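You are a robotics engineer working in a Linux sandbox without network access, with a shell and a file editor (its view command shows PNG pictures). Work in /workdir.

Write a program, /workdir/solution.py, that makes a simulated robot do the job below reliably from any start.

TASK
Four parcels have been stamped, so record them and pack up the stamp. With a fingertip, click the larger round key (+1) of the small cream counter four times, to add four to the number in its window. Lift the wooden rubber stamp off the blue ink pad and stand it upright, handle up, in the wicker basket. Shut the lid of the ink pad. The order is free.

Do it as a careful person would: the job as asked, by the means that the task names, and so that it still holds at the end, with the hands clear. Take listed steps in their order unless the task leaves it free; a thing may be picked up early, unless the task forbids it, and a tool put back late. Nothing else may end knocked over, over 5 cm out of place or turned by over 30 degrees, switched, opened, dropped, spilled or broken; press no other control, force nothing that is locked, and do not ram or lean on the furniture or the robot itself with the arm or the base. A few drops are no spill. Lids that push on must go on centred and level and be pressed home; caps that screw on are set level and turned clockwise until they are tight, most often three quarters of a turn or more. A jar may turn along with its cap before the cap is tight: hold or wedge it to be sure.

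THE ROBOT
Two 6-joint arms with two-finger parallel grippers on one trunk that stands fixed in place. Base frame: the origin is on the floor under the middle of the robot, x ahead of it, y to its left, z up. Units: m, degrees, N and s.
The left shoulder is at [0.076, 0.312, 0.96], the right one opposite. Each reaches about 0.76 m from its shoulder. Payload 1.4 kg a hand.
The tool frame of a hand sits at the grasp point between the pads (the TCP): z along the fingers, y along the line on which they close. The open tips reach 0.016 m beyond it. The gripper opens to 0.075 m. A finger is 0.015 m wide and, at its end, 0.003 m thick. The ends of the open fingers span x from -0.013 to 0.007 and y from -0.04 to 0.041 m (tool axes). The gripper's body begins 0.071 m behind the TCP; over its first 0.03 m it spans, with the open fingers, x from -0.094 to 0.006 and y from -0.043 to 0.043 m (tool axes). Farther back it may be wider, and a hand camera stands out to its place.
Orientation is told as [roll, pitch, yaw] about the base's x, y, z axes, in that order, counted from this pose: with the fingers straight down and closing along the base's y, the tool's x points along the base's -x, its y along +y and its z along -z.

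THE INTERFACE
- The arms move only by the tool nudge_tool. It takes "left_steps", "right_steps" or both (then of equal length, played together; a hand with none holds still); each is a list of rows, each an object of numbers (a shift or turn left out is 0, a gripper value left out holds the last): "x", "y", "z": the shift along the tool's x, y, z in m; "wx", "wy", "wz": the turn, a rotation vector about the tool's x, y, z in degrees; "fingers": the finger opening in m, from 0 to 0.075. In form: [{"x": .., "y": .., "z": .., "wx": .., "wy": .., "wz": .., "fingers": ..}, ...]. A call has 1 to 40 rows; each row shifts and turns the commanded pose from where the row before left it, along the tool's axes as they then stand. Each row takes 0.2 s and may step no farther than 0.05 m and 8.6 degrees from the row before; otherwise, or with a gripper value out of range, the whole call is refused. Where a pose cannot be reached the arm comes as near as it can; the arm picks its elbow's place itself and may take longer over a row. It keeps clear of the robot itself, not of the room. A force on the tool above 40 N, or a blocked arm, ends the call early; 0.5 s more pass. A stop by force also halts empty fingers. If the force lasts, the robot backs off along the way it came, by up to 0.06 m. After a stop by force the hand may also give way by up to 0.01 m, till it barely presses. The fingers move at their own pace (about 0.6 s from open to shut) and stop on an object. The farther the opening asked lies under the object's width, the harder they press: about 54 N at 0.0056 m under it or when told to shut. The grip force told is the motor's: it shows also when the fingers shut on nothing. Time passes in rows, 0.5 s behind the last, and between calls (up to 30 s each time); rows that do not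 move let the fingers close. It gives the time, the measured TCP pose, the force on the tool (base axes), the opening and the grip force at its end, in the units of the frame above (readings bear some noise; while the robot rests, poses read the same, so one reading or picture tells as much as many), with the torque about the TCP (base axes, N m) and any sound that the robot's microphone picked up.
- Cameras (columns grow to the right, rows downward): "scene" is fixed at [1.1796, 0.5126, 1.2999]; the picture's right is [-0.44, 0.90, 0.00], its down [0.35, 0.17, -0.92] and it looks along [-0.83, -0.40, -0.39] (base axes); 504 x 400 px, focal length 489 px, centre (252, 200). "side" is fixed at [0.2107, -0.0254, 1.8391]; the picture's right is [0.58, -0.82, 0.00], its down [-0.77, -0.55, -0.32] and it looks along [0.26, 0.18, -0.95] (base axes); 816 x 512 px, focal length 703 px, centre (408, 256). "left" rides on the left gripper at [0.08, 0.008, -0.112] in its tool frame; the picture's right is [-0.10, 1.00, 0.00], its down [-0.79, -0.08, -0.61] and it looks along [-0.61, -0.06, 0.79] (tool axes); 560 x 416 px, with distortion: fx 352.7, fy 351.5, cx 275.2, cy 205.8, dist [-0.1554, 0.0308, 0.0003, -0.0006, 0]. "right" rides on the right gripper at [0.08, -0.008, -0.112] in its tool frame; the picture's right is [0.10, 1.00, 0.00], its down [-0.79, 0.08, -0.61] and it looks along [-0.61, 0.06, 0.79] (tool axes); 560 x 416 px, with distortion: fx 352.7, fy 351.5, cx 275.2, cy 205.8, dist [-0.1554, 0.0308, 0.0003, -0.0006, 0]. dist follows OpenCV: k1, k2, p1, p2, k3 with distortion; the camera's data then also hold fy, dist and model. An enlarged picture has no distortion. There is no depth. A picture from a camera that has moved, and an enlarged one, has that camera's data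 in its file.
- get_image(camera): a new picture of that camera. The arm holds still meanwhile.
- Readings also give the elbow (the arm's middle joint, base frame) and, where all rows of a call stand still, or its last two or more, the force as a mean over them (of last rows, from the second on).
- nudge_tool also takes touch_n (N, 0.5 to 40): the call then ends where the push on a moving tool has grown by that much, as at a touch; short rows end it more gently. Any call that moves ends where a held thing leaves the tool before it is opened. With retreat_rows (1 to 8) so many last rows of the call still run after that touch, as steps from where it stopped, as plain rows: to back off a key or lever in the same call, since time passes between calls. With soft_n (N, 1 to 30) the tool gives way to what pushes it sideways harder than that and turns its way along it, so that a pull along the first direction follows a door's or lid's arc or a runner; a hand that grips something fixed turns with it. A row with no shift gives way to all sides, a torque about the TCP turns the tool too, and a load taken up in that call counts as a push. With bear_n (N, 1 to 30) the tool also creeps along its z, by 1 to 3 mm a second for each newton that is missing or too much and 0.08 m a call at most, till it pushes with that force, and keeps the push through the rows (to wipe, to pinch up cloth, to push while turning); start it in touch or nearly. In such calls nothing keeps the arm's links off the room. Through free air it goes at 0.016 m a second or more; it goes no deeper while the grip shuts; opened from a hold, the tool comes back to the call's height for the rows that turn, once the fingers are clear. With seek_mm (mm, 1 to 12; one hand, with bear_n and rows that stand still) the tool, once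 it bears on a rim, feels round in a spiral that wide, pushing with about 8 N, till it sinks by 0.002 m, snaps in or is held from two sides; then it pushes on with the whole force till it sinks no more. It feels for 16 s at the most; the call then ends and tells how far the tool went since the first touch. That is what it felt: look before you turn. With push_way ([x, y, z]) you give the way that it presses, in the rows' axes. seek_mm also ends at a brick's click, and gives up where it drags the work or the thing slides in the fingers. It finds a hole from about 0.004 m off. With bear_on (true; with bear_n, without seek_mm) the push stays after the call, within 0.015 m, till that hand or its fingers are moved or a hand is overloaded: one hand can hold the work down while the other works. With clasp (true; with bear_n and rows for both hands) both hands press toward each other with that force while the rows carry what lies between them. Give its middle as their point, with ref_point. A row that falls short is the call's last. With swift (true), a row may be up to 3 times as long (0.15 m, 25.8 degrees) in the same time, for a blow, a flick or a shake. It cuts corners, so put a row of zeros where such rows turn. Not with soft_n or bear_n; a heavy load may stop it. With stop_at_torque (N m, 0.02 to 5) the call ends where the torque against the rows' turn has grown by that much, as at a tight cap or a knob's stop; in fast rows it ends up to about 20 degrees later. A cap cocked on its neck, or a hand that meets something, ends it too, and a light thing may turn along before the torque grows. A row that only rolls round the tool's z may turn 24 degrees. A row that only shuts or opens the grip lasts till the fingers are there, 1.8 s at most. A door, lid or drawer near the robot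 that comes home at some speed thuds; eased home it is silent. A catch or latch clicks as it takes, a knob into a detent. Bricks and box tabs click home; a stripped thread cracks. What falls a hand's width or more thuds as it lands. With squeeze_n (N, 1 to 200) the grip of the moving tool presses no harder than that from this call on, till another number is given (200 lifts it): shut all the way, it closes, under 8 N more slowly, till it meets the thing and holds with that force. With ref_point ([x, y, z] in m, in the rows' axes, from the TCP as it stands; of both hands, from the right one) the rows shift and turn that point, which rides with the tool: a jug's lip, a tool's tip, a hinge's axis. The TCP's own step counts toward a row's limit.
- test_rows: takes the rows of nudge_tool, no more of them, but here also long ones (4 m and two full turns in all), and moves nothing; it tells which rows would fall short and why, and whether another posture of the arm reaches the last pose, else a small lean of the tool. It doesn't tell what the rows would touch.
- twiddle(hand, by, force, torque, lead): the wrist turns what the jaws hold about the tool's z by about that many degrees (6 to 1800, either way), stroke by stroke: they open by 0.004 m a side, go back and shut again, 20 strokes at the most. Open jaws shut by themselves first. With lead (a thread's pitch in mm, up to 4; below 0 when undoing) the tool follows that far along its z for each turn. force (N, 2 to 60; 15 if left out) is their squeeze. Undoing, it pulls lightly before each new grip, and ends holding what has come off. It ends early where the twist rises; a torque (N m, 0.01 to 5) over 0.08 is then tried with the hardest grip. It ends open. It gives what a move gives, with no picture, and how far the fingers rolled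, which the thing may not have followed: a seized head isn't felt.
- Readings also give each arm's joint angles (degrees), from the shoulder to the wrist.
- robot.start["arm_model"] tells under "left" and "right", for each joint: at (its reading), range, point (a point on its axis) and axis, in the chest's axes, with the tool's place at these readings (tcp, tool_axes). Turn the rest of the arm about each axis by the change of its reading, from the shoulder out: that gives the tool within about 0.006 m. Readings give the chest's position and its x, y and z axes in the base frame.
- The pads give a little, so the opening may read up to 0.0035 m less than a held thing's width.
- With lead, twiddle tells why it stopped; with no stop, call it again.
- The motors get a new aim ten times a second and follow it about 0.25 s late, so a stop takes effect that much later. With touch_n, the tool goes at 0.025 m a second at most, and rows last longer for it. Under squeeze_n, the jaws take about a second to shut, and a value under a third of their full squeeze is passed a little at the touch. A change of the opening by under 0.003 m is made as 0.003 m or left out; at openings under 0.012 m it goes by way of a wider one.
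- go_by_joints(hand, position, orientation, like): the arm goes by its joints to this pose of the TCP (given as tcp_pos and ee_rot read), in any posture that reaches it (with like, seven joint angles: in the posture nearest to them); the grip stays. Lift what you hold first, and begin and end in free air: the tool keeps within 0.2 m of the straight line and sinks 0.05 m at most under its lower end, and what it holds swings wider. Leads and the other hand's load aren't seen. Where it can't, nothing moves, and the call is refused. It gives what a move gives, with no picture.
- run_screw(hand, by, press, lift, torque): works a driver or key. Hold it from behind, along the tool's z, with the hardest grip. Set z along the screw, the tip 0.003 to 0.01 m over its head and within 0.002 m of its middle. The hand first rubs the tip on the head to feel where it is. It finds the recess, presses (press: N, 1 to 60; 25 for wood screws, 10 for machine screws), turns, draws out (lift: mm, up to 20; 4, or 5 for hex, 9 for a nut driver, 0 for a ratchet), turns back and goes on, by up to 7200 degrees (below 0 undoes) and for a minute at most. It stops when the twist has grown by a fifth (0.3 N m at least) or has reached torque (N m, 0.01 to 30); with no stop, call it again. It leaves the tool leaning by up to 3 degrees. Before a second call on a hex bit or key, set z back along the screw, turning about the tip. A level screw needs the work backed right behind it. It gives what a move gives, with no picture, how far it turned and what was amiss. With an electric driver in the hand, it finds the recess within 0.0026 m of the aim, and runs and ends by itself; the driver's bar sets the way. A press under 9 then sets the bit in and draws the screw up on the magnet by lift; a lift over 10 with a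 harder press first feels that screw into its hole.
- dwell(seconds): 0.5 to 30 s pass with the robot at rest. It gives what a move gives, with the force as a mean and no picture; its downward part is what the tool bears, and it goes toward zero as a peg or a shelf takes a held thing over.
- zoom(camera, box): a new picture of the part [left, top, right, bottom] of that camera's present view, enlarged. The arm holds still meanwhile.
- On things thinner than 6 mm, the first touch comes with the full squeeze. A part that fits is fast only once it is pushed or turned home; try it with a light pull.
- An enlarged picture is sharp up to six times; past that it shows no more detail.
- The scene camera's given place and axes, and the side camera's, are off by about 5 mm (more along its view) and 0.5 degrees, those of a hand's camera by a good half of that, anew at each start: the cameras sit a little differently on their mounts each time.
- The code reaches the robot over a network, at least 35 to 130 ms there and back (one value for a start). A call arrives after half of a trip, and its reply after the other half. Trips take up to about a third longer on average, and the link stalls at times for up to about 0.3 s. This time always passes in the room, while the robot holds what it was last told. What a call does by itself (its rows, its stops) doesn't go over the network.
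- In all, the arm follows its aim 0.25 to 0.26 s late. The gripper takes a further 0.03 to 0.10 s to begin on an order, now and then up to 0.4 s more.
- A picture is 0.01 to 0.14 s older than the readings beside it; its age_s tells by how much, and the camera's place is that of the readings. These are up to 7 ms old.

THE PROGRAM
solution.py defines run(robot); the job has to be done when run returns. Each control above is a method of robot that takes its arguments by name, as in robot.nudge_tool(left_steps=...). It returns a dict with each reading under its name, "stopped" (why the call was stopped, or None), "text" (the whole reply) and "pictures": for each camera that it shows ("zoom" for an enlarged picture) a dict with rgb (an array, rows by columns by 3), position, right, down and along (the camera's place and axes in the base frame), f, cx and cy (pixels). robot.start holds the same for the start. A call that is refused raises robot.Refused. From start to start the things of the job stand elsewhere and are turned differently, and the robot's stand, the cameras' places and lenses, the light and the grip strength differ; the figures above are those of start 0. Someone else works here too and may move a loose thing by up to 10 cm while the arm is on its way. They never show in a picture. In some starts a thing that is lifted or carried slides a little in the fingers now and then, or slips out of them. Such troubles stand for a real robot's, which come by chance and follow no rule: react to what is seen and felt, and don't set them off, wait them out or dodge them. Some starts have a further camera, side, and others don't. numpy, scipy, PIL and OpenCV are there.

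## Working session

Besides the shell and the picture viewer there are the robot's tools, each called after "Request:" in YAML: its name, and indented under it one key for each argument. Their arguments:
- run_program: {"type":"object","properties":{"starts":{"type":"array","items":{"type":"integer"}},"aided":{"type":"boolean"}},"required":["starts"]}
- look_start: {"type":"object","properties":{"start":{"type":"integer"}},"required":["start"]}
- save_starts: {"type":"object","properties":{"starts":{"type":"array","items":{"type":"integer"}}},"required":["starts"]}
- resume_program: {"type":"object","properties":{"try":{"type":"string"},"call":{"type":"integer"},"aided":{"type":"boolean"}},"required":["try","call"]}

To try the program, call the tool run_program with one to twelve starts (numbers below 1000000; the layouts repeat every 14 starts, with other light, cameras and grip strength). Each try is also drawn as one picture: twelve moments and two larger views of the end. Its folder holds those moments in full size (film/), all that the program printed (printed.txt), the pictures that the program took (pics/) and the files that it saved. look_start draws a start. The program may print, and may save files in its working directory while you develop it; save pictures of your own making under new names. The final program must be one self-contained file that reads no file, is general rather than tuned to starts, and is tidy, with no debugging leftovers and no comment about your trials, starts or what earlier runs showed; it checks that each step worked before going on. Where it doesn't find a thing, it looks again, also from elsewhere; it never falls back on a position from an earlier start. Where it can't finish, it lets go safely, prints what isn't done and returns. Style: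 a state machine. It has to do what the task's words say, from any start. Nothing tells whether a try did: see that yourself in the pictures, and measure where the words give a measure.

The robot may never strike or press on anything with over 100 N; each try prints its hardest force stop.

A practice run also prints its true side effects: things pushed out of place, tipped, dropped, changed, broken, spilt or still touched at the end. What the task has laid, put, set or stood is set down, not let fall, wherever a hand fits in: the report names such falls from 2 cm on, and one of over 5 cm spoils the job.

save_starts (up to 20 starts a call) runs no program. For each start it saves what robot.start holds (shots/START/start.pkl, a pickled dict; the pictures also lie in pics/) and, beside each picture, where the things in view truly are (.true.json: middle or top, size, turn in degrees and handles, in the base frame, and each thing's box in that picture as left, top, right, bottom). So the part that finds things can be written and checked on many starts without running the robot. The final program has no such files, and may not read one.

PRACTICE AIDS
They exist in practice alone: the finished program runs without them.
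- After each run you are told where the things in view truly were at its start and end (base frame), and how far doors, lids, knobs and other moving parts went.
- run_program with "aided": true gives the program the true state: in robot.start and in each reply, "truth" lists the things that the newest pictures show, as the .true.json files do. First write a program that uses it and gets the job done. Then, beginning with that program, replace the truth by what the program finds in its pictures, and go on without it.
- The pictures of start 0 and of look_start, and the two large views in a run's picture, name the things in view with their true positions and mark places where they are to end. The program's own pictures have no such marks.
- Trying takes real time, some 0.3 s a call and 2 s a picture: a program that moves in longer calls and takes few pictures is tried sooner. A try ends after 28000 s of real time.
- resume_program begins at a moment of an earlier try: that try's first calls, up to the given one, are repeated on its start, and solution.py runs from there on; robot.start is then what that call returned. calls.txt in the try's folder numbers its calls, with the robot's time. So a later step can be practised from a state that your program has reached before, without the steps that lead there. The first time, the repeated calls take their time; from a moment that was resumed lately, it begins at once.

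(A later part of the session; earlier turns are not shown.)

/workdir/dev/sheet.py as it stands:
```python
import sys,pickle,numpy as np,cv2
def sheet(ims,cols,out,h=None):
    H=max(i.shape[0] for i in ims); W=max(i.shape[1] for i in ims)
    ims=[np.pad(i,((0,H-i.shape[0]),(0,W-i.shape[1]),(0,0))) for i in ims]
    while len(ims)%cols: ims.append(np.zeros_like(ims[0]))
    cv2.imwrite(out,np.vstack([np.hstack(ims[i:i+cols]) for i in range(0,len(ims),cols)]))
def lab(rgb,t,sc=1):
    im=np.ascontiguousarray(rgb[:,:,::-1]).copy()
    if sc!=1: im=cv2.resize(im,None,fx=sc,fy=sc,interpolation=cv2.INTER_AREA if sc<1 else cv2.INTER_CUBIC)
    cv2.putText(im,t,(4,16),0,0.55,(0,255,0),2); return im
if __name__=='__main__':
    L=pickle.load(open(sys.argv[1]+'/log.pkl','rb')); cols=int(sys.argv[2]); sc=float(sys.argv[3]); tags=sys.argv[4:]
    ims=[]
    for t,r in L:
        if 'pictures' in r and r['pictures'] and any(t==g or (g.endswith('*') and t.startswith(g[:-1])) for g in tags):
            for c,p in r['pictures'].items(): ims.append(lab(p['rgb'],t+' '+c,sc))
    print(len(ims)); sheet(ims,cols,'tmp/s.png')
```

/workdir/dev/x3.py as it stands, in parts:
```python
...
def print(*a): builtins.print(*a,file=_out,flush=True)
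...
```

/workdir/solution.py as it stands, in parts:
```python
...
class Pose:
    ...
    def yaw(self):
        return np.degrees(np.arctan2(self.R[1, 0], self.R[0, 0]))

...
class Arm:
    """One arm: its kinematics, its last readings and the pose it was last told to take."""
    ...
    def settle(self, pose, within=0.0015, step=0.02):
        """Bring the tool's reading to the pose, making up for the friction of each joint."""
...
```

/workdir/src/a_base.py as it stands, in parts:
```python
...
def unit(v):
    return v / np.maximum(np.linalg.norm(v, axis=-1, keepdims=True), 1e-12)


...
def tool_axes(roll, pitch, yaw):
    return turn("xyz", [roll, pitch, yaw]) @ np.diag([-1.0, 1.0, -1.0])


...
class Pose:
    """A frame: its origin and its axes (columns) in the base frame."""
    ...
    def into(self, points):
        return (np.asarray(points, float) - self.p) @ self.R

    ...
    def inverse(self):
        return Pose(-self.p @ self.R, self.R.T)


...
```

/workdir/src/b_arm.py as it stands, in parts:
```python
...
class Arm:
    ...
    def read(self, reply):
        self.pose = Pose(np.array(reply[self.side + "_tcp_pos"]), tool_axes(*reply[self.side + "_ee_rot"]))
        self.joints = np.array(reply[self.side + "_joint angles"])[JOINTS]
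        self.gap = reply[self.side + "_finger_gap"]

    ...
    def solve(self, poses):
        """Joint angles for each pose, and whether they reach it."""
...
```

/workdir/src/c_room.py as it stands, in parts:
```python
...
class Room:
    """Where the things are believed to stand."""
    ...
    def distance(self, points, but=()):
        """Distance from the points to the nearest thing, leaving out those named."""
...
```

Request:
run_program:
  starts: [5,6,7,8,9,10,11,12,13,17]
  aided: true

```text
start 5: the program ran to its end; ended at 63 s after 61 calls; force stops 0; side effects: none; picture: runs/007_start5/film.png
truly, at the start (base frame, m): row key of the counter middle [0.492, 0.208, 0.8], slid to -0.0 (shut 0.0, open 0.002); rubber stamp middle [0.449, 0.03, 0.831], turned -90.0 degrees; work basket top [0.431, -0.175, 0.788], turned 90.0 degrees; lid of the ink pad middle [0.5, 0.03, 0.822], turned to 105.1 degrees (shut 0.0, open 180.0); work basket middle [0.431, -0.175, 0.83], turned 90.0 degrees; ink pad middle [0.449, 0.03, 0.786], turned -90.0 degrees; zero key of the counter middle [0.486, 0.184, 0.8], slid to -0.0 (shut 0.0, open 0.002); row counter middle [0.51, 0.2, 0.79], turned -90.0 degrees
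truly, at the end (base frame, m): row key of the counter middle [0.492, 0.208, 0.8], slid to -0.0 (shut 0.0, open 0.002); rubber stamp middle [0.427, -0.171, 0.827], turned -97.0 degrees; work basket top [0.431, -0.175, 0.788], turned 90.0 degrees; lid of the ink pad middle [0.448, 0.031, 0.795], turned to -0.0 degrees (shut 0.0, open 180.0); ink pad middle [0.448, 0.031, 0.786], turned -89.0 degrees; zero key of the counter middle [0.486, 0.184, 0.8], slid to -0.0 (shut 0.0, open 0.002); row counter middle [0.51, 0.2, 0.79], turned -90.0 degrees; work basket middle [0.431, -0.175, 0.83], turned 90.0 degrees; ball of ladder ribbon middle [0.763, -0.046, 0.833], turned 75.0 degrees; spool of waxed cord middle [0.795, 0.056, 0.815], turned 153.0 degrees; slack turn of waxed cord middle [0.786, 0.105, 0.798]; wrapped ball of striped viscose middle [0.856, 0.014, 0.835], turned 73.0 degrees; ball of ladder ribbon middle [0.843, -0.077, 0.832], turned 80.0 degrees
truly, parts that move: row key of the counter slides from 0 (shut) to 2 (open) mm: -0 at the start, -0 to -0 on the way, -0 at the end; lid of the ink pad turns from 0 (shut) to 180 (open) degrees: 105.1 at the start, -0 to 105.1 on the way, -0 at the end; zero key of the counter slides from 0 (shut) to 2 (open) mm: -0 at the start, -0 to -0 on the way, -0 at the end

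start 6: the program ran to its end; ended at 60 s after 64 calls; force stops 0; side effects: none; picture: runs/007_start6/film.png
truly, at the start (base frame, m): row key of the counter middle [0.492, 0.208, 0.8], slid to -0.0 (shut 0.0, open 0.002); rubber stamp middle [0.48, -0.082, 0.831], turned -90.0 degrees; work basket top [0.537, -0.363, 0.788], turned 150.0 degrees; lid of the ink pad middle [0.531, -0.082, 0.822], turned to 105.1 degrees (shut 0.0, open 180.0); ink pad middle [0.48, -0.082, 0.786], turned -90.0 degrees; work basket middle [0.537, -0.363, 0.83], turned 150.0 degrees; zero key of the counter middle [0.486, 0.184, 0.8], slid to -0.0 (shut 0.0, open 0.002); row counter middle [0.51, 0.2, 0.79], turned -90.0 degrees; lever of the button press middle [0.693, 0.582, 1.087], turned to -0.0 degrees (shut 0.0, open 62.0)
truly, at the end (base frame, m): row key of the counter middle [0.492, 0.208, 0.8], slid to -0.0 (shut 0.0, open 0.002); rubber stamp middle [0.54, -0.362, 0.827], turned -110.0 degrees; lid of the ink pad middle [0.478, -0.08, 0.795], turned to -0.0 degrees (shut 0.0, open 180.0); ink pad middle [0.478, -0.08, 0.786], turned -90.0 degrees; work basket middle [0.537, -0.363, 0.83], turned 150.0 degrees; zero key of the counter middle [0.486, 0.184, 0.8], slid to -0.0 (shut 0.0, open 0.002); ball of ladder ribbon middle [0.763, -0.046, 0.833], turned 75.0 degrees; row counter middle [0.51, 0.2, 0.79], turned -90.0 degrees; spool of waxed cord middle [0.795, 0.056, 0.815], turned 153.0 degrees; roll of cotton twine middle [0.836, -0.163, 0.836], turned 79.0 degrees; ball of ladder ribbon middle [0.843, -0.077, 0.832], turned 80.0 degrees; slack turn of waxed cord middle [0.786, 0.105, 0.798]; wrapped ball of striped viscose middle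 [0.856, 0.014, 0.835], turned 73.0 degrees
truly, parts that move: row key of the counter slides from 0 (shut) to 2 (open) mm: -0 at the start, -0 to -0 on the way, -0 at the end; lid of the ink pad turns from 0 (shut) to 180 (open) degrees: 105.1 at the start, -0 to 105.1 on the way, -0 at the end; zero key of the counter slides from 0 (shut) to 2 (open) mm: -0 at the start, -0 to -0 on the way, -0 at the end; lever of the button press turns from 0 (shut) to 62 (open) degrees: -0 at the start, -0 to -0 on the way, -0 at the end; kitchen scale tare button slides from 0 (shut) to 2 (open) mm: -0 at the start, -0 to -0 on the way, -0 at the end

start 7: the program ran to its end; ended at 63 s after 62 calls; force stops 0; side effects: none; picture: runs/007_start7/film.png
truly, at the start (base frame, m): row key of the counter middle [0.442, 0.258, 0.8], slid to -0.0 (shut 0.0, open 0.002); rubber stamp middle [0.43, -0.016, 0.831], turned -90.0 degrees; work basket top [0.427, -0.334, 0.788], turned 94.0 degrees; lid of the ink pad middle [0.481, -0.016, 0.822], turned to 105.1 degrees (shut 0.0, open 180.0); work basket middle [0.427, -0.334, 0.83], turned 94.0 degrees; ink pad middle [0.43, -0.016, 0.786], turned -90.0 degrees; zero key of the counter middle [0.436, 0.234, 0.8], slid to -0.0 (shut 0.0, open 0.002); row counter middle [0.46, 0.25, 0.79], turned -90.0 degrees
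truly, at the end (base frame, m): row key of the counter middle [0.442, 0.258, 0.8], slid to -0.0 (shut 0.0, open 0.002); rubber stamp middle [0.428, -0.325, 0.827], turned -105.0 degrees; lid of the ink pad middle [0.429, -0.017, 0.795], turned to -0.0 degrees (shut 0.0, open 180.0); ink pad middle [0.429, -0.017, 0.786], turned -91.0 degrees; zero key of the counter middle [0.436, 0.234, 0.8], slid to -0.0 (shut 0.0, open 0.002); work basket middle [0.427, -0.334, 0.83], turned 94.0 degrees; row counter middle [0.46, 0.25, 0.79], turned -90.0 degrees; ball of ladder ribbon middle [0.713, 0.004, 0.833], turned 75.0 degrees; spool of waxed cord middle [0.745, 0.106, 0.815], turned 153.0 degrees; roll of cotton twine middle [0.786, -0.113, 0.836], turned 79.0 degrees; ball of ladder ribbon middle [0.793, -0.027, 0.832], turned 80.0 degrees; slack turn of waxed cord middle [0.736, 0.155, 0.798]; wrapped ball of striped viscose middle [0.806, 0.064, 0.835], turned 73.0 degrees
truly, parts that move: row key of the counter slides from 0 (shut) to 2 (open) mm: -0 at the start, -0 to -0 on the way, -0 at the end; lid of the ink pad turns from 0 (shut) to 180 (open) degrees: 105.1 at the start, -0 to 105.1 on the way, -0 at the end; zero key of the counter slides from 0 (shut) to 2 (open) mm: -0 at the start, -0 to -0 on the way, -0 at the end; kitchen scale tare button slides from 0 (shut) to 2 (open) mm: -0 at the start, -0 to -0 on the way, -0 at the end

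start 8: the program ran to its end; ended at 59 s after 61 calls; force stops 0; side effects: none; picture: runs/007_start8/film.png
truly, at the start (base frame, m): row key of the counter middle [0.492, 0.208, 0.8], slid to -0.0 (shut 0.0, open 0.002); rubber stamp middle [0.48, -0.125, 0.831], turned -90.0 degrees; work basket top [0.513, -0.512, 0.788], turned 110.0 degrees; lid of the ink pad middle [0.531, -0.125, 0.822], turned to 105.1 degrees (shut 0.0, open 180.0); zero key of the counter middle [0.486, 0.184, 0.8], slid to -0.0 (shut 0.0, open 0.002); row counter middle [0.51, 0.2, 0.79], turned -90.0 degrees; ink pad middle [0.48, -0.125, 0.786], turned -90.0 degrees; work basket middle [0.513, -0.512, 0.83], turned 110.0 degrees
truly, at the end (base frame, m): row key of the counter middle [0.492, 0.208, 0.8], slid to -0.0 (shut 0.0, open 0.002); rubber stamp middle [0.513, -0.502, 0.827], turned -109.0 degrees; work basket top [0.513, -0.512, 0.788], turned 110.0 degrees; lid of the ink pad middle [0.479, -0.127, 0.795], turned to -0.0 degrees (shut 0.0, open 180.0); ink pad middle [0.479, -0.127, 0.786], turned -91.0 degrees; ball of ladder ribbon middle [0.763, -0.046, 0.833], turned 75.0 degrees; zero key of the counter middle [0.486, 0.184, 0.8], slid to -0.0 (shut 0.0, open 0.002); row counter middle [0.51, 0.2, 0.79], turned -90.0 degrees; work basket middle [0.513, -0.512, 0.83], turned 110.0 degrees; roll of cotton twine middle [0.836, -0.163, 0.836], turned 79.0 degrees; ball of ladder ribbon middle [0.843, -0.077, 0.832], turned 80.0 degrees; spool of waxed cord middle [0.795, 0.056, 0.815], turned 153.0 degrees; slack turn of waxed cord middle [0.786, 0.105, 0.798]; wrapped ball of striped viscose middle [0.856, 0.014, 0.835], turned 73.0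 degrees
truly, parts that move: row key of the counter slides from 0 (shut) to 2 (open) mm: -0 at the start, -0 to -0 on the way, -0 at the end; lid of the ink pad turns from 0 (shut) to 180 (open) degrees: 105.1 at the start, -0 to 105.2 on the way, -0 at the end; zero key of the counter slides from 0 (shut) to 2 (open) mm: -0 at the start, -0 to -0 on the way, -0 at the end; kitchen scale tare button slides from 0 (shut) to 2 (open) mm: -0 at the start, -0 to -0 on the way, -0 at the end

start 9: the program ran to its end; ended at 66 s after 65 calls; force stops 0; side effects: none; picture: runs/007_start9/film.png
truly, at the start (base frame, m): row key of the counter middle [0.492, 0.158, 0.8], slid to -0.0 (shut 0.0, open 0.002); rubber stamp middle [0.508, -0.02, 0.831], turned -90.0 degrees; work basket top [0.514, -0.266, 0.788], turned -61.0 degrees; lid of the ink pad middle [0.559, -0.02, 0.822], turned to 105.1 degrees (shut 0.0, open 180.0); work basket middle [0.514, -0.266, 0.83], turned -61.0 degrees; ink pad middle [0.508, -0.02, 0.786], turned -90.0 degrees; zero key of the counter middle [0.486, 0.134, 0.8], slid to -0.0 (shut 0.0, open 0.002); lever of the button press middle [0.693, 0.532, 1.087], turned to -0.0 degrees (shut 0.0, open 62.0)
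truly, at the end (base frame, m): row key of the counter middle [0.492, 0.158, 0.8], slid to -0.0 (shut 0.0, open 0.002); rubber stamp middle [0.513, -0.263, 0.827], turned -85.0 degrees; work basket top [0.514, -0.266, 0.788], turned -61.0 degrees; lid of the ink pad middle [0.51, -0.021, 0.795], turned to -0.0 degrees (shut 0.0, open 180.0); ink pad middle [0.51, -0.021, 0.786], turned -91.0 degrees; work basket middle [0.514, -0.266, 0.83], turned -61.0 degrees; zero key of the counter middle [0.486, 0.134, 0.8], slid to -0.0 (shut 0.0, open 0.002); row counter middle [0.51, 0.15, 0.79], turned -90.0 degrees; ball of ladder ribbon middle [0.763, -0.096, 0.833], turned 75.0 degrees; spool of waxed cord middle [0.795, 0.006, 0.815], turned 153.0 degrees; slack turn of waxed cord middle [0.786, 0.055, 0.798]; ball of ladder ribbon middle [0.843, -0.127, 0.832], turned 80.0 degrees; wrapped ball of striped viscose middle [0.856, -0.036, 0.835], turned 73.0 degrees; roll of cotton twine middle [0.836, -0.213, 0.836], turned 79.0 degrees; thread-guide mast middle [0.913, -0.114, 0.896], turned -21.0 degrees; white peg cap middle [0.913, -0.028, 0.965], turned -88.0 degrees
truly, parts that move: row key of the counter slides from 0 (shut) to 2 (open) mm: -0 at the start, -0 to -0 on the way, -0 at the end; lid of the ink pad turns from 0 (shut) to 180 (open) degrees: 105.1 at the start, -0 to 105.4 on the way, -0 at the end; zero key of the counter slides from 0 (shut) to 2 (open) mm: -0 at the start, -0 to -0 on the way, -0 at the end; lever of the button press turns from 0 (shut) to 62 (open) degrees: -0 at the start, -0 to -0 on the way, -0 at the end; kitchen scale tare button slides from 0 (shut) to 2 (open) mm: -0 at the start, -0 to -0 on the way, -0 at the end

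start 10: the program ran to its end; ended at 70 s after 70 calls; force stops 0; side effects: none; picture: runs/007_start10/film.png
truly, at the start (base frame, m): row key of the counter middle [0.492, 0.208, 0.8], slid to -0.0 (shut 0.0, open 0.002); rubber stamp middle [0.48, 0.068, 0.831], turned -90.0 degrees; work basket top [0.508, -0.299, 0.788], turned 42.0 degrees; lid of the ink pad middle [0.531, 0.068, 0.822], turned to 105.1 degrees (shut 0.0, open 180.0); zero key of the counter middle [0.486, 0.184, 0.8], slid to -0.0 (shut 0.0, open 0.002); ink pad middle [0.48, 0.068, 0.786], turned -90.0 degrees; row counter middle [0.51, 0.2, 0.79], turned -90.0 degrees; work basket middle [0.508, -0.299, 0.83], turned 42.0 degrees
truly, at the end (base frame, m): row key of the counter middle [0.492, 0.208, 0.8], slid to -0.0 (shut 0.0, open 0.002); rubber stamp middle [0.505, -0.297, 0.827], turned -160.0 degrees; work basket top [0.508, -0.299, 0.788], turned 42.0 degrees; lid of the ink pad middle [0.478, 0.069, 0.795], turned to -0.0 degrees (shut 0.0, open 180.0); zero key of the counter middle [0.486, 0.184, 0.8], slid to -0.0 (shut 0.0, open 0.002); ink pad middle [0.478, 0.069, 0.786], turned -88.0 degrees; row counter middle [0.51, 0.2, 0.79], turned -90.0 degrees; work basket middle [0.508, -0.299, 0.83], turned 42.0 degrees; slack turn of waxed cord middle [0.786, 0.105, 0.798]; spool of waxed cord middle [0.795, 0.056, 0.815], turned 153.0 degrees; ball of ladder ribbon middle [0.763, -0.046, 0.833], turned 75.0 degrees; wrapped ball of striped viscose middle [0.856, 0.014, 0.835], turned 73.0 degrees; ball of ladder ribbon middle [0.843, -0.077, 0.832], turned 80.0 degrees; spool of braided cord middle [0.908, 0.119, 0.826], turned 97.0 degrees
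truly, parts that move: row key of the counter slides from 0 (shut) to 2 (open) mm: -0 at the start, -0 to -0 on the way, -0 at the end; lid of the ink pad turns from 0 (shut) to 180 (open) degrees: 105.1 at the start, -0 to 105.1 on the way, -0 at the end; zero key of the counter slides from 0 (shut) to 2 (open) mm: -0 at the start, -0 to -0 on the way, -0 at the end; kitchen scale tare button slides from 0 (shut) to 2 (open) mm: -0 at the start, -0 to -0 on the way, -0 at the end

start 11: the program ran to its end; ended at 77 s after 68 calls; force stops 0; side effects: none; picture: runs/007_start11/film.png
truly, at the start (base frame, m): row key of the counter middle [0.542, 0.158, 0.8], slid to -0.0 (shut 0.0, open 0.002); rubber stamp middle [0.53, 0.053, 0.831], turned -90.0 degrees; work basket top [0.628, -0.212, 0.788], turned -80.0 degrees; lid of the ink pad middle [0.581, 0.053, 0.822], turned to 105.1 degrees (shut 0.0, open 180.0); ink pad middle [0.53, 0.053, 0.786], turned -90.0 degrees; zero key of the counter middle [0.536, 0.134, 0.8], slid to -0.0 (shut 0.0, open 0.002); work basket middle [0.628, -0.212, 0.83], turned -80.0 degrees
truly, at the end (base frame, m): row key of the counter middle [0.542, 0.158, 0.8], slid to -0.0 (shut 0.0, open 0.002); rubber stamp middle [0.628, -0.214, 0.827], turned -103.0 degrees; work basket top [0.628, -0.212, 0.788], turned -80.0 degrees; lid of the ink pad middle [0.528, 0.055, 0.795], turned to -0.0 degrees (shut 0.0, open 180.0); ink pad middle [0.528, 0.055, 0.786], turned -89.0 degrees; zero key of the counter middle [0.536, 0.134, 0.8], slid to -0.0 (shut 0.0, open 0.002); row counter middle [0.56, 0.15, 0.79], turned -90.0 degrees; work basket middle [0.628, -0.212, 0.83], turned -80.0 degrees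; slack turn of waxed cord middle [0.836, 0.055, 0.798]; ball of ladder ribbon middle [0.813, -0.096, 0.833], turned 75.0 degrees; spool of waxed cord middle [0.845, 0.006, 0.815], turned 153.0 degrees; wrapped ball of striped viscose middle [0.906, -0.036, 0.835], turned 73.0 degrees; ball of ladder ribbon middle [0.893, -0.127, 0.832], turned 80.0 degrees
truly, parts that move: row key of the counter slides from 0 (shut) to 2 (open) mm: -0 at the start, -0 to -0 on the way, -0 at the end; lid of the ink pad turns from 0 (shut) to 180 (open) degrees: 105.1 at the start, -0 to 105.1 on the way, -0 at the end; zero key of the counter slides from 0 (shut) to 2 (open) mm: -0 at the start, -0 to -0 on the way, -0 at the end

start 12: the program ran to its end; ended at 66 s after 59 calls; force stops 0; side effects: none; picture: runs/007_start12/film.png
truly, at the start (base frame, m): row key of the counter middle [0.542, 0.258, 0.8], slid to -0.0 (shut 0.0, open 0.002); rubber stamp middle [0.53, 0.012, 0.831], turned -90.0 degrees; work basket top [0.599, -0.292, 0.788], turned 124.0 degrees; lid of the ink pad middle [0.581, 0.012, 0.822], turned to 105.1 degrees (shut 0.0, open 180.0); ink pad middle [0.53, 0.012, 0.786], turned -90.0 degrees; work basket middle [0.599, -0.292, 0.83], turned 124.0 degrees; zero key of the counter middle [0.536, 0.234, 0.8], slid to -0.0 (shut 0.0, open 0.002); row counter middle [0.56, 0.25, 0.79], turned -90.0 degrees
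truly, at the end (base frame, m): row key of the counter middle [0.542, 0.258, 0.8], slid to -0.0 (shut 0.0, open 0.002); rubber stamp middle [0.6, -0.293, 0.827], turned -88.0 degrees; lid of the ink pad middle [0.528, 0.013, 0.795], turned to -0.0 degrees (shut 0.0, open 180.0); ink pad middle [0.528, 0.013, 0.786], turned -88.0 degrees; zero key of the counter middle [0.536, 0.234, 0.8], slid to -0.0 (shut 0.0, open 0.002); row counter middle [0.56, 0.25, 0.79], turned -90.0 degrees; ball of ladder ribbon middle [0.813, 0.004, 0.833], turned 75.0 degrees; spool of waxed cord middle [0.845, 0.106, 0.815], turned 153.0 degrees; slack turn of waxed cord middle [0.836, 0.155, 0.798]; work basket middle [0.599, -0.292, 0.83], turned 124.0 degrees; ball of ladder ribbon middle [0.893, -0.027, 0.832], turned 80.0 degrees; wrapped ball of striped viscose middle [0.906, 0.064, 0.835], turned 73.0 degrees; roll of cotton twine middle [0.886, -0.113, 0.836], turned 79.0 degrees
truly, parts that move: row key of the counter slides from 0 (shut) to 2 (open) mm: -0 at the start, -0 to -0 on the way, -0 at the end; lid of the ink pad turns from 0 (shut) to 180 (open) degrees: 105.1 at the start, -0 to 105.1 on the way, -0 at the end; zero key of the counter slides from 0 (shut) to 2 (open) mm: -0 at the start, -0 to -0 on the way, -0 at the end; kitchen scale tare button slides from 0 (shut) to 2 (open) mm: -0 at the start, -0 to -0 on the way, -0 at the end

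start 13: the program ran to its end; ended at 65 s after 65 calls; force stops 0; side effects: none; picture: runs/007_start13/film.png
truly, at the start (base frame, m): row key of the counter middle [0.492, 0.158, 0.8], slid to -0.0 (shut 0.0, open 0.002); rubber stamp middle [0.429, -0.02, 0.831], turned -90.0 degrees; work basket top [0.547, -0.404, 0.788], turned -127.0 degrees; lid of the ink pad middle [0.48, -0.02, 0.822], turned to 105.1 degrees (shut 0.0, open 180.0); ink pad middle [0.429, -0.02, 0.786], turned -90.0 degrees; work basket middle [0.547, -0.404, 0.83], turned -127.0 degrees; lever of the button press middle [0.693, 0.532, 1.087], turned to -0.0 degrees (shut 0.0, open 62.0); zero key of the counter middle [0.486, 0.134, 0.8], slid to -0.0 (shut 0.0, open 0.002); row counter middle [0.51, 0.15, 0.79], turned -90.0 degrees
truly, at the end (base frame, m): row key of the counter middle [0.492, 0.158, 0.8], slid to -0.0 (shut 0.0, open 0.002); rubber stamp middle [0.547, -0.399, 0.827], turned -139.0 degrees; work basket top [0.547, -0.404, 0.788], turned -127.0 degrees; lid of the ink pad middle [0.429, -0.022, 0.795], turned to -0.0 degrees (shut 0.0, open 180.0); ink pad middle [0.429, -0.022, 0.786], turned -90.0 degrees; zero key of the counter middle [0.486, 0.134, 0.8], slid to -0.0 (shut 0.0, open 0.002); row counter middle [0.51, 0.15, 0.79], turned -90.0 degrees; ball of ladder ribbon middle [0.763, -0.096, 0.833], turned 75.0 degrees; work basket middle [0.547, -0.404, 0.83], turned -127.0 degrees; spool of waxed cord middle [0.795, 0.006, 0.815], turned 153.0 degrees; slack turn of waxed cord middle [0.786, 0.055, 0.798]; ball of ladder ribbon middle [0.843, -0.127, 0.832], turned 80.0 degrees; wrapped ball of striped viscose middle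 [0.856, -0.036, 0.835], turned 73.0 degrees; lever of the button press middle [0.693, 0.532, 1.087], turned to -0.0 degrees (shut 0.0, open 62.0)
truly, parts that move: row key of the counter slides from 0 (shut) to 2 (open) mm: -0 at the start, -0 to -0 on the way, -0 at the end; lid of the ink pad turns from 0 (shut) to 180 (open) degrees: 105.1 at the start, -0 to 105.1 on the way, -0 at the end; lever of the button press turns from 0 (shut) to 62 (open) degrees: -0 at the start, -0 to -0 on the way, -0 at the end; zero key of the counter slides from 0 (shut) to 2 (open) mm: -0 at the start, -0 to -0 on the way, -0 at the end; kitchen scale tare button slides from 0 (shut) to 2 (open) mm: -0 at the start, -0 to -0 on the way, -0 at the end

start 17: the program ran to its end; ended at 69 s after 68 calls; force stops 0; side effects: none; picture: runs/007_start17/film.png
truly, at the start (base frame, m): row key of the counter middle [0.442, 0.208, 0.8], slid to -0.0 (shut 0.0, open 0.002); rubber stamp middle [0.509, 0.03, 0.831], turned -90.0 degrees; work basket top [0.462, -0.176, 0.788], turned -152.0 degrees; lid of the ink pad middle [0.56, 0.03, 0.822], turned to 105.1 degrees (shut 0.0, open 180.0); zero key of the counter middle [0.436, 0.184, 0.8], slid to -0.0 (shut 0.0, open 0.002); row counter middle [0.46, 0.2, 0.79], turned -90.0 degrees; work basket middle [0.462, -0.176, 0.83], turned -152.0 degrees; ink pad middle [0.509, 0.03, 0.786], turned -90.0 degrees
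truly, at the end (base frame, m): row key of the counter middle [0.442, 0.208, 0.8], slid to -0.0 (shut 0.0, open 0.002); rubber stamp middle [0.448, -0.192, 0.827], turned -139.0 degrees; work basket top [0.462, -0.176, 0.788], turned -152.0 degrees; lid of the ink pad middle [0.51, 0.03, 0.795], turned to -0.0 degrees (shut 0.0, open 180.0); ink pad middle [0.51, 0.03, 0.786], turned -89.0 degrees; zero key of the counter middle [0.436, 0.184, 0.8], slid to -0.0 (shut 0.0, open 0.002); row counter middle [0.46, 0.2, 0.79], turned -90.0 degrees; work basket middle [0.462, -0.176, 0.83], turned -152.0 degrees; ball of ladder ribbon middle [0.713, -0.046, 0.833], turned 75.0 degrees; spool of waxed cord middle [0.745, 0.056, 0.815], turned 153.0 degrees; slack turn of waxed cord middle [0.736, 0.105, 0.798]; wrapped ball of striped viscose middle [0.806, 0.014, 0.835], turned 73.0 degrees; ball of ladder ribbon middle [0.793, -0.077, 0.832], turned 80.0 degrees; roll of cotton twine middle [0.786, -0.163, 0.836], turned 79.0 degrees; spool of braided cord middle [0.858, 0.12, 0.826], turned 97.0 degrees; white peg cap middle [0.863, 0.022, 0.965], turned -88.0 degrees
truly, parts that move: row key of the counter slides from 0 (shut) to 2 (open) mm: -0 at the start, -0 to -0 on the way, -0 at the end; lid of the ink pad turns from 0 (shut) to 180 (open) degrees: 105.1 at the start, -0 to 105.1 on the way, -0 at the end; zero key of the counter slides from 0 (shut) to 2 (open) mm: -0 at the start, -0 to -0 on the way, -0 at the end; lever of the button press turns from 0 (shut) to 62 (open) degrees: -0 at the start, -0 to -0 on the way, -0 at the end; kitchen scale tare button slides from 0 (shut) to 2 (open) mm: -0 at the start, -0 to -0 on the way, -0 at the end
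```

```bash
cd /workdir; for d in runs/007_*; do echo == $d; grep -v 'err \|CHANGE \(lifted\|high\|over\|low\|set\) rubber\|lidhalf lid\|lidend lid\|^place\|^lid now -0.0' $d/notes.txt | cut -c1-150; done
```

```text
== runs/007_start10
tilt 25 yaw 41.21464367202852 heading 41.21464367202852
stamp [0.505, -0.297, 0.827] 0
lid left 20 -22.737960111368928 0.035
== runs/007_start11
tilt 30 yaw 36.89915008348942 heading 36.89915008348942
stamp [0.628, -0.214, 0.827] 0
lid left 35 -25.42996863414243 0
  CHANGE lidpressed lid of the ink pad [0.529, 0.055, 0.799] -> [0.528, 0.055, 0.795] None None -0.0
== runs/007_start12
tilt 25 yaw 33.580654034918936 heading 33.580654034918936
stamp [0.6, -0.293, 0.827] 0
lid left 35 -25.950571487121266 0.035
== runs/007_start13
tilt 15 yaw 37.14368722869338 heading 37.14368722869337
  CHANGE gripped rubber stamp [0.429, -0.02, 0.831] -> [0.432, -0.023, 0.832] -90.0 2 
stamp [0.547, -0.399, 0.827] 0
lid right 15 31.51747461869703 -0.02
== runs/007_start17
tilt 25 yaw 36.314643655247956 heading 36.314643655247956
stamp [0.448, -0.192, 0.827] 0
lid left 30 -26.61096124699047 0.02
== runs/007_start5
tilt 15 yaw 40.306877681676006 heading 40.306877681676
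  CHANGE gripped rubber stamp [0.449, 0.03, 0.831] -> [0.445, 0.031, 0.832] -90.0 6 
  CHANGE released rubber stamp [0.423, -0.169, 0.829] -> [0.427, -0.171, 0.827] -97.0 0 
stamp [0.427, -0.171, 0.827] 0
lid left 20 -31.580000125030754 0
== runs/007_start6
tilt 15 yaw 27.413084077890755 heading 27.413084077890755
stamp [0.54, -0.362, 0.827] 0
lid right 20 23.079156127031506 -0.02
== runs/007_start7
tilt 15 yaw 37.50988548618194 heading 37.509885486181936
  CHANGE released rubber stamp [0.43, -0.329, 0.83] -> [0.428, -0.325, 0.827] -105.0 0 
stamp [0.428, -0.325, 0.827] 0
lid right 15 30.566750173019095 -0.035
== runs/007_start8
tilt 15 yaw 22.62319734833433 heading 22.623197348334322
  CHANGE released rubber stamp [0.514, -0.505, 0.829] -> [0.513, -0.502, 0.827] -109.0 0 
stamp [0.513, -0.502, 0.827] 0
lid right 15 16.365801816843476 -0.035
== runs/007_start9
tilt 15 yaw 32.00878618470666 heading 32.00878618470666
  CHANGE gripped rubber stamp [0.508, -0.02, 0.831] -> [0.51, -0.025, 0.832] -89.0 1 
  CHANGE released rubber stamp [0.516, -0.264, 0.828] -> [0.513, -0.263, 0.827] -85.0 0 
stamp [0.513, -0.263, 0.827] 0
lid right 30 25.967797372732587 -0.035
  CHANGE lidbehind lid of the ink pad [0.56, -0.022, 0.822] -> [0.555, -0.022, 0.824] None None 99.4
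```

```bash
cd /workdir
cat > dev/data.py <<'EOF'
import glob,pickle,functools,numpy as np
RUNS=sorted(glob.glob('runs/006_*')+glob.glob('runs/007_*'),key=lambda d:int(d.split('start')[1]))
def load(d): return pickle.load(open(d+'/log.pkl','rb'))
def pic(r): return next(iter(r['pictures'].values()))
def name(d): return d.split('start')[1]
EOF
python3 - <<'EOF'
import sys; sys.path.insert(0,'dev')
from data import *; from sheet import *
ims=[]
for d in RUNS[:12]:
    L=dict(load(d)); ims.append(lab(pic(L['stampnearz'])['rgb'],name(d),.7))
for d in RUNS[:12:3]:
    L=dict(load(d)); ims.append(lab(pic(L['over'])['rgb'],name(d),.7))
sheet(ims,4,'tmp/s.png')
EOF
```

```text
(no output)
```

View /workdir/tmp/s.png

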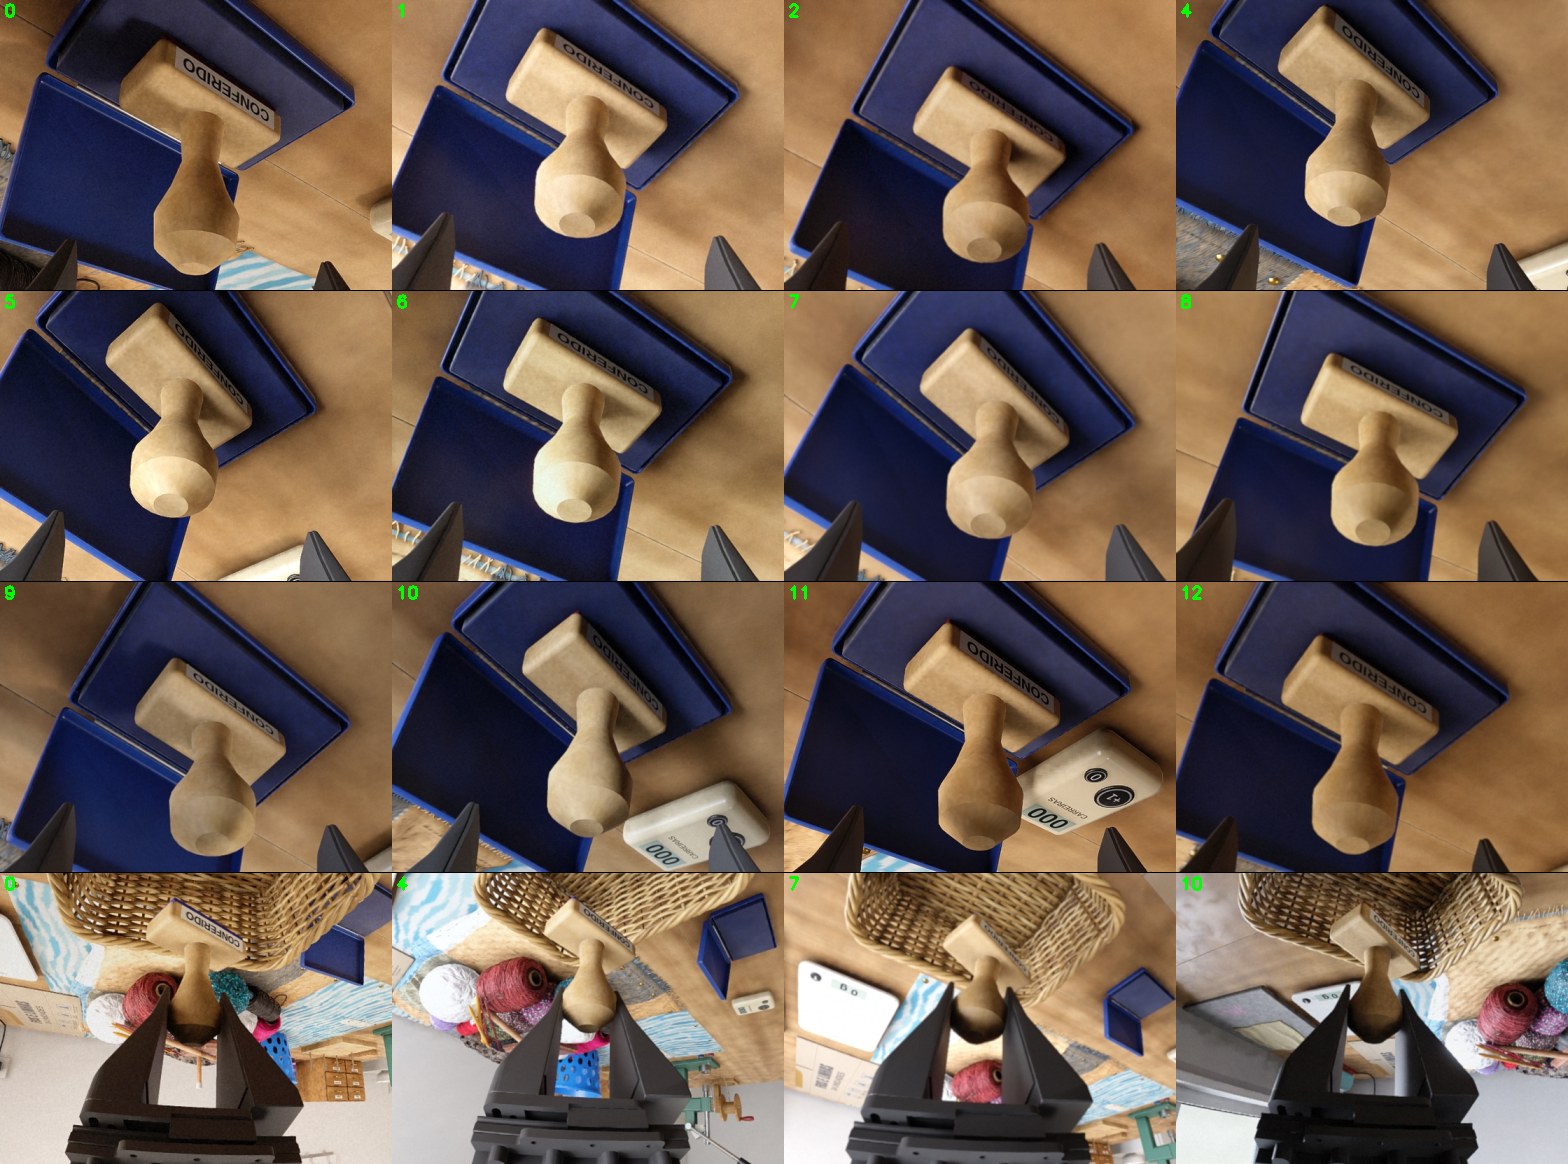

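```bash
cd /workdir; cat > src/d_view.py <<'EOF'
# ---------------------------------------------------------------- pictures

class View:
    """A picture and the camera that took it."""

    def __init__(self, picture, name):
        self.name = name
        self.rgb = picture["rgb"].astype(np.float32)
        self.size = np.array(self.rgb.shape[1::-1])
        axes = np.column_stack([picture[key] for key in ("right", "down", "along")])
        self.camera = Pose(np.array(picture["position"], float), Rotation.from_matrix(axes).as_matrix())
        self.focal = np.array([picture["f"], picture.get("fy", picture["f"])])
        self.centre = np.array([picture["cx"], picture["cy"]]) - 0.5
        self.bend = np.array(picture.get("dist", np.zeros(5)), float)

    def project(self, points):
        local = self.camera.into(points)
        flat = local[..., :2] / np.maximum(local[..., 2:], 0.01)
        square = np.minimum((flat ** 2).sum(axis=-1, keepdims=True), 2.0)
        return self.centre + self.focal * flat * (1 + self.bend[0] * square + self.bend[1] * square ** 2)

    def on_level(self, pixel, height):
        """Where the ray through the pixel meets the level plane at that height."""
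        flat = bent = (pixel - self.centre) / self.focal
        for _ in range(5):
            flat = bent / (1 + self.bend[0] * (flat @ flat) + self.bend[1] * (flat @ flat) ** 2)
        ray = self.camera.R @ np.append(flat, 1.0)
        return self.camera.p + ray * (height - self.camera.p[2]) / min(ray[2], -1e-6)

    def scale(self, point):
        """Pixels per metre at the point's distance."""
        return self.focal[0] / max(self.camera.into(point)[2], 0.05)

    def shows(self, pixels, margin=0.0):
        return ((pixels >= margin) & (pixels <= self.size - 1 - margin)).all(axis=-1)


def sample(image, pixels):
    """The image's values at a two-dimensional array of pixels."""
    return cv2.remap(image, pixels.astype(np.float32), None, cv2.INTER_LINEAR, borderMode=cv2.BORDER_REPLICATE)


def blur(image, sigma):
    return cv2.GaussianBlur(image, (0, 0), max(sigma, 0.3))


def ramp(values, low, high):
    return np.clip((values - low) / (high - low), 0, 1)


def darkness(view):
    return -np.log(view.rgb.max(axis=2) + 40)


def blueness(view):
    red, green, blue = cv2.split(blur(view.rgb, 0.7) + 8)
    return ramp(np.log(blue / np.maximum(red, green)), -0.25, 0.45)


def colours(view):
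    """Brightness and two colour ratios, for edges whose two sides may be of any kind."""
    red, green, blue = cv2.split(np.log(blur(view.rgb, 0.7) + 25))
    return np.dstack([1.5 * green, 2 * (red - blue), 3 * (red - green)])


# ---------------------------------------------------------------- fitting outlines
# A shape is a list of convex parts, each an array of corner points.

def ring(radius, height, middle=(0.0, 0.0), count=24):
    angles = np.arange(count) * 2 * np.pi / count
    return np.column_stack([middle[0] + radius * np.cos(angles), middle[1] + radius * np.sin(angles),
                            np.full(count, height)])


def rounded_box(middle, half, radius):
    ways = unit(np.array([w for w in itertools.product((0, 1), repeat=3) if any(w)], float))
    corners = np.array(list(itertools.product((-1, 1), repeat=3)))
    return (middle + corners[:, None] * (np.asarray(half) - radius + radius * ways)).reshape(-1, 3)


def hull(view, part):
    """The indices of the part's corners that form its outline, and their pixels."""
    pixels = view.project(part).astype(np.float32)
    order = cv2.convexHull(pixels, returnPoints=False)[:, 0]
    return order, pixels[order]


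def within(outline, pixels, margin=0.0):
    """Which pixels lie inside the convex outline grown by the margin."""
    along = unit(np.roll(outline, -1, axis=0) - outline)
    return ((((pixels[:, None] - outline) * along[:, ::-1]) @ [1, -1]) < margin).all(axis=1)


def mask_of(view, parts, grow=0):
    mask = np.zeros(view.rgb.shape[:2], np.uint8)
    for part in parts:
        cv2.fillConvexPoly(mask, np.clip(hull(view, part)[1] * 8, -1e5, 1e5).astype(np.int32), 1, shift=3)
    return cv2.dilate(mask, np.ones((2 * grow + 1,) * 2, np.uint8)) > 0


def outline_points(view, parts, hiders=(), merged=True, spacing=4.0):
    """Points along the visible outline: weights on the stacked corners, outward normals and part numbers."""
    hulls = [hull(view, part) for part in parts]
    corners = np.vstack(parts)
    firsts = np.cumsum([0] + [len(part) for part in parts])
    weights, normals, numbers = [], [], []
    for number, (order, outline) in enumerate(hulls):
        sides = np.roll(outline, -1, axis=0) - outline
        ends = np.cumsum(np.append(0, np.linalg.norm(sides, axis=1)))
        at = np.interp(np.arange(0.5, ends[-1], max(spacing, ends[-1] / 400)), ends, np.arange(len(ends)))
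        side = np.minimum(at.astype(int), len(order) - 1)
        mix = np.zeros((len(at), len(corners)))
        mix[np.arange(len(at)), firsts[number] + order[side]] = 1 - (at - side)
        mix[np.arange(len(at)), firsts[number] + np.roll(order, -1)[side]] += at - side
        pixels = view.project(mix @ corners)
        seen = view.shows(pixels, 3)
        for other, (_, cover) in enumerate(hulls):
            if merged and other != number:
                seen &= ~within(cover, pixels, 1.0)
        for hider in hiders:
            seen &= ~within(hull(view, hider)[1], pixels, 5.0)
        weights.append(mix[seen])
        normals.append((unit(sides[side])[:, ::-1] * [1, -1])[seen])
        numbers.append(np.full(seen.sum(), number))
    return np.vstack(weights), np.vstack(normals), np.concatenate(numbers)


@dataclass
class Edges:
    """What to match an outline to: a picture's map that is high inside, or several maps of any sense."""
    view: View
    image: np.ndarray
    strong: float                # the step that counts as a full edge
    hiders: tuple = ()
    senses: tuple = None         # per part, for parts painted inside each other

    def points(self, parts, spacing=4.0):
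        weights, normals, numbers = outline_points(self.view, parts, self.hiders, self.senses is None, spacing)
        return weights, normals * (1 if self.senses is None else np.array(self.senses)[numbers, None])

    def steps(self, pixels, normals, width=1.5):
        """How strong the edge across each normal is at pixels[point, place]."""
        across = width * normals[:, None]
        step = sample(self.image, pixels - across) - sample(self.image, pixels + across)
        return (np.linalg.norm(step, axis=2) if self.image.ndim == 3 else step) / self.strong


def fit_outline(sights, shape, spread, reaches, start=None):
    """Fit the parameters of shape(parameters) to the edges of one or more pictures.

    spread tells how far from zero each parameter is expected, reaches how many pixels to search
    in each round. Gives the parameters and the share of the outline that lies on edges.
    """
    spread = np.asarray(spread, float)
    x = np.zeros(len(spread)) if start is None else np.array(start, float)
    support = 0.0
    for reach in reaches:
        parts = shape(x)
        corners = np.vstack(parts)
        nudged = [np.vstack(shape(x + 0.01 * spread * way)) for way in np.eye(len(x))]
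        slopes, gaps, strengths = [], [], []
        for edges in sights:
            weights, normals = edges.points(parts)
            if len(weights) == 0:
                continue
            pixels = edges.view.project(weights @ corners)
            places = np.arange(-reach, reach + 0.1, 0.5)
            steps = edges.steps(pixels[:, None] + places[:, None] * normals[:, None], normals)
            steps = ndimage.gaussian_filter1d(steps, 1.5, axis=1, mode="nearest")
            best = (np.tanh(steps / 3) * (1 - 0.5 * (places / reach) ** 2)).argmax(axis=1)
            near = np.maximum(steps - 0.6 * steps[np.arange(len(best)), best, None], 0) + 1e-9
            near *= np.abs(places - places[best, None]) <= 2.5
            gaps.append(near @ places / near.sum(axis=1))
            strengths.append(np.clip(steps[np.arange(len(best)), best], 0, 1))
            slopes.append(np.column_stack([((edges.view.project(weights @ c) - pixels) * normals).sum(axis=1) * 100
                                           for c in nudged]))
        if sum(map(len, gaps)) < 12:
            return x, 0.0
        slopes, gaps, strengths = np.vstack(slopes), np.concatenate(gaps), np.concatenate(strengths)
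        change = np.zeros(len(x))
        for tolerance in np.maximum(reach * np.array([1.0, 0.5, 0.25, 0.2]), 0.8):
            trust = 0.15 * strengths ** 2 / (1 + ((gaps - slopes @ change) / tolerance) ** 2) ** 2 / tolerance ** 2
            change = np.linalg.solve(slopes.T @ (slopes * trust[:, None]) + np.eye(len(x)),
                                     slopes.T @ (trust * gaps) - x / spread)
        x = x + change * spread
        support = np.mean(strengths * (np.abs(gaps - slopes @ change) < 1.6))
    return x, support


def slide_outline(sights, parts, reach):
    """The shift in pixels, within the reach, that lays the parts' outline best on edges."""
    line = np.linspace(-reach, reach, 41)
    shifts = np.stack(np.meshgrid(line, line), axis=-1).reshape(-1, 2)
    total = np.zeros(len(shifts))
    for edges in sights:
        weights, normals = edges.points(parts)
        if len(weights):
            pixels = edges.view.project(weights @ np.vstack(parts))[:, None] + shifts
            total += np.clip(edges.steps(pixels, normals, max(1.5, reach / 16)), -0.3, 1).sum(axis=0)
    return shifts[total.argmax()]


def varied(pose, x, pivot):
    """The pose shifted by x[:3] and turned about the pivot by x[3:6] (degrees, base axes)."""
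    R = Rotation.from_rotvec(x[3:6], degrees=True).as_matrix()
    return Pose(pivot + R @ (pose.p - pivot) + x[:3], R @ pose.R)


EOF
cat > dev/env.py <<'EOF'
import sys,glob; sys.path.insert(0,'dev')
for f in sorted(glob.glob('src/*.py')): exec(compile(open(f).read(),f,'exec'))
from data import *; from sheet import sheet,lab
np.set_printoptions(precision=2,suppress=True,linewidth=170)
def draw(im,view,parts,col=(0,255,0),hiders=(),merged=True,sc=1):
    w,n,_=outline_points(view,parts,hiders,merged,3)
    if len(w)==0: return
    for p in view.project(w@np.vstack(parts)): cv2.circle(im,tuple(int(v) for v in ((p+.5)*sc-.5)*16),10,col,-1,cv2.LINE_AA,4)
def mount_of(start,side):
    tool=Pose(np.array(start[side+'_tcp_pos']),tool_axes(*start[side+'_ee_rot']))
    return tool.inverse()@View(start['pictures'][side],side).camera
def truth(r):
    T=r['T']; o=T['ink pad']; pad=Pose.flat(*o['centre'][:2],o['yaw']+90)
    o=T['rubber stamp']; st=Pose.flat(*o['centre'][:2],o['yaw']+90,o['centre'][2]-.039)
    o=T['work basket']; b=Pose.flat(*o['centre'][:2],o['yaw'])
    k=T['row key of the counter']['centre']; c=Pose.flat(k[0]+.018,k[1]-.008,0)
    return Room(c,pad,T['lid of the ink pad']['now'],st,b)
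EOF
cat > dev/c1.py <<'EOF'
exec(open('dev/env.py').read())
# finger shape + per-start camera shift
def fingers(gap,d):
    out=[]
    for s in(-1,1):
        out.append(np.array([(x,s*(gap/2+y),z) for xs,ys,z in(((d[0],d[1]),(0,d[2]),.016),((d[3],d[4]),(d[6],d[5]),-.010)) for x in xs for y in ys]))
    return out
D0=np.array([-.006,.002,.003,-.016,.006,.008,0])
ims=[]; data=[]
M={h:mount_of(load(RUNS[0])[0][1],h) for h in('left','right')}
Ms={h:[mount_of(load(d)[0][1],h) for d in RUNS] for h in M}
for h in M:
    M[h]=Pose(np.mean([m.p for m in Ms[h]],0),Rotation.from_matrix([m.R for m in Ms[h]]).mean().as_matrix()); print(h,M[h].p*1000,M[h].R.T.round(4).tolist(),np.std([m.p for m in Ms[h]],0)*1000)
pickle.dump({h:(M[h].p,M[h].R) for h in M},open('tmp/mount.pkl','wb'))
for d in RUNS[:8]:
    L=dict(load(d))
    v=View(pic(L['stampnearz']),'right'); v.camera=M['right']
    im=lab(v.rgb.astype(np.uint8),name(d)); draw(im,v,fingers(.075,D0)); 
    v=View(pic(L['keyopen']),'left'); v.camera=M['left']
    im=lab(v.rgb.astype(np.uint8),name(d),2); draw(im,v,fingers(.075,D0),sc=2); ims.append(im[260:500,280:840])
    v=View(pic(L['keyhover']),'left'); v.camera=M['left']
    im=lab(v.rgb.astype(np.uint8),name(d)); draw(im,v,fingers(0,D0)); ims.append(im[176:])
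sheet(ims[:12],4,'tmp/s.png')
EOF
python3 dev/c1.py
```

```text
left [  80.04    7.79 -111.57] [[-0.0978, 0.9952, -0.0], [-0.7871, -0.0773, -0.6119], [-0.609, -0.0598, 0.7909]] [0.41 0.3  0.15]
right [  80.07   -7.89 -111.77] [[0.0973, 0.9953, -0.0001], [-0.7873, 0.0769, -0.6118], [-0.6088, 0.0596, 0.7911]] [0.33 0.28 0.15]
```

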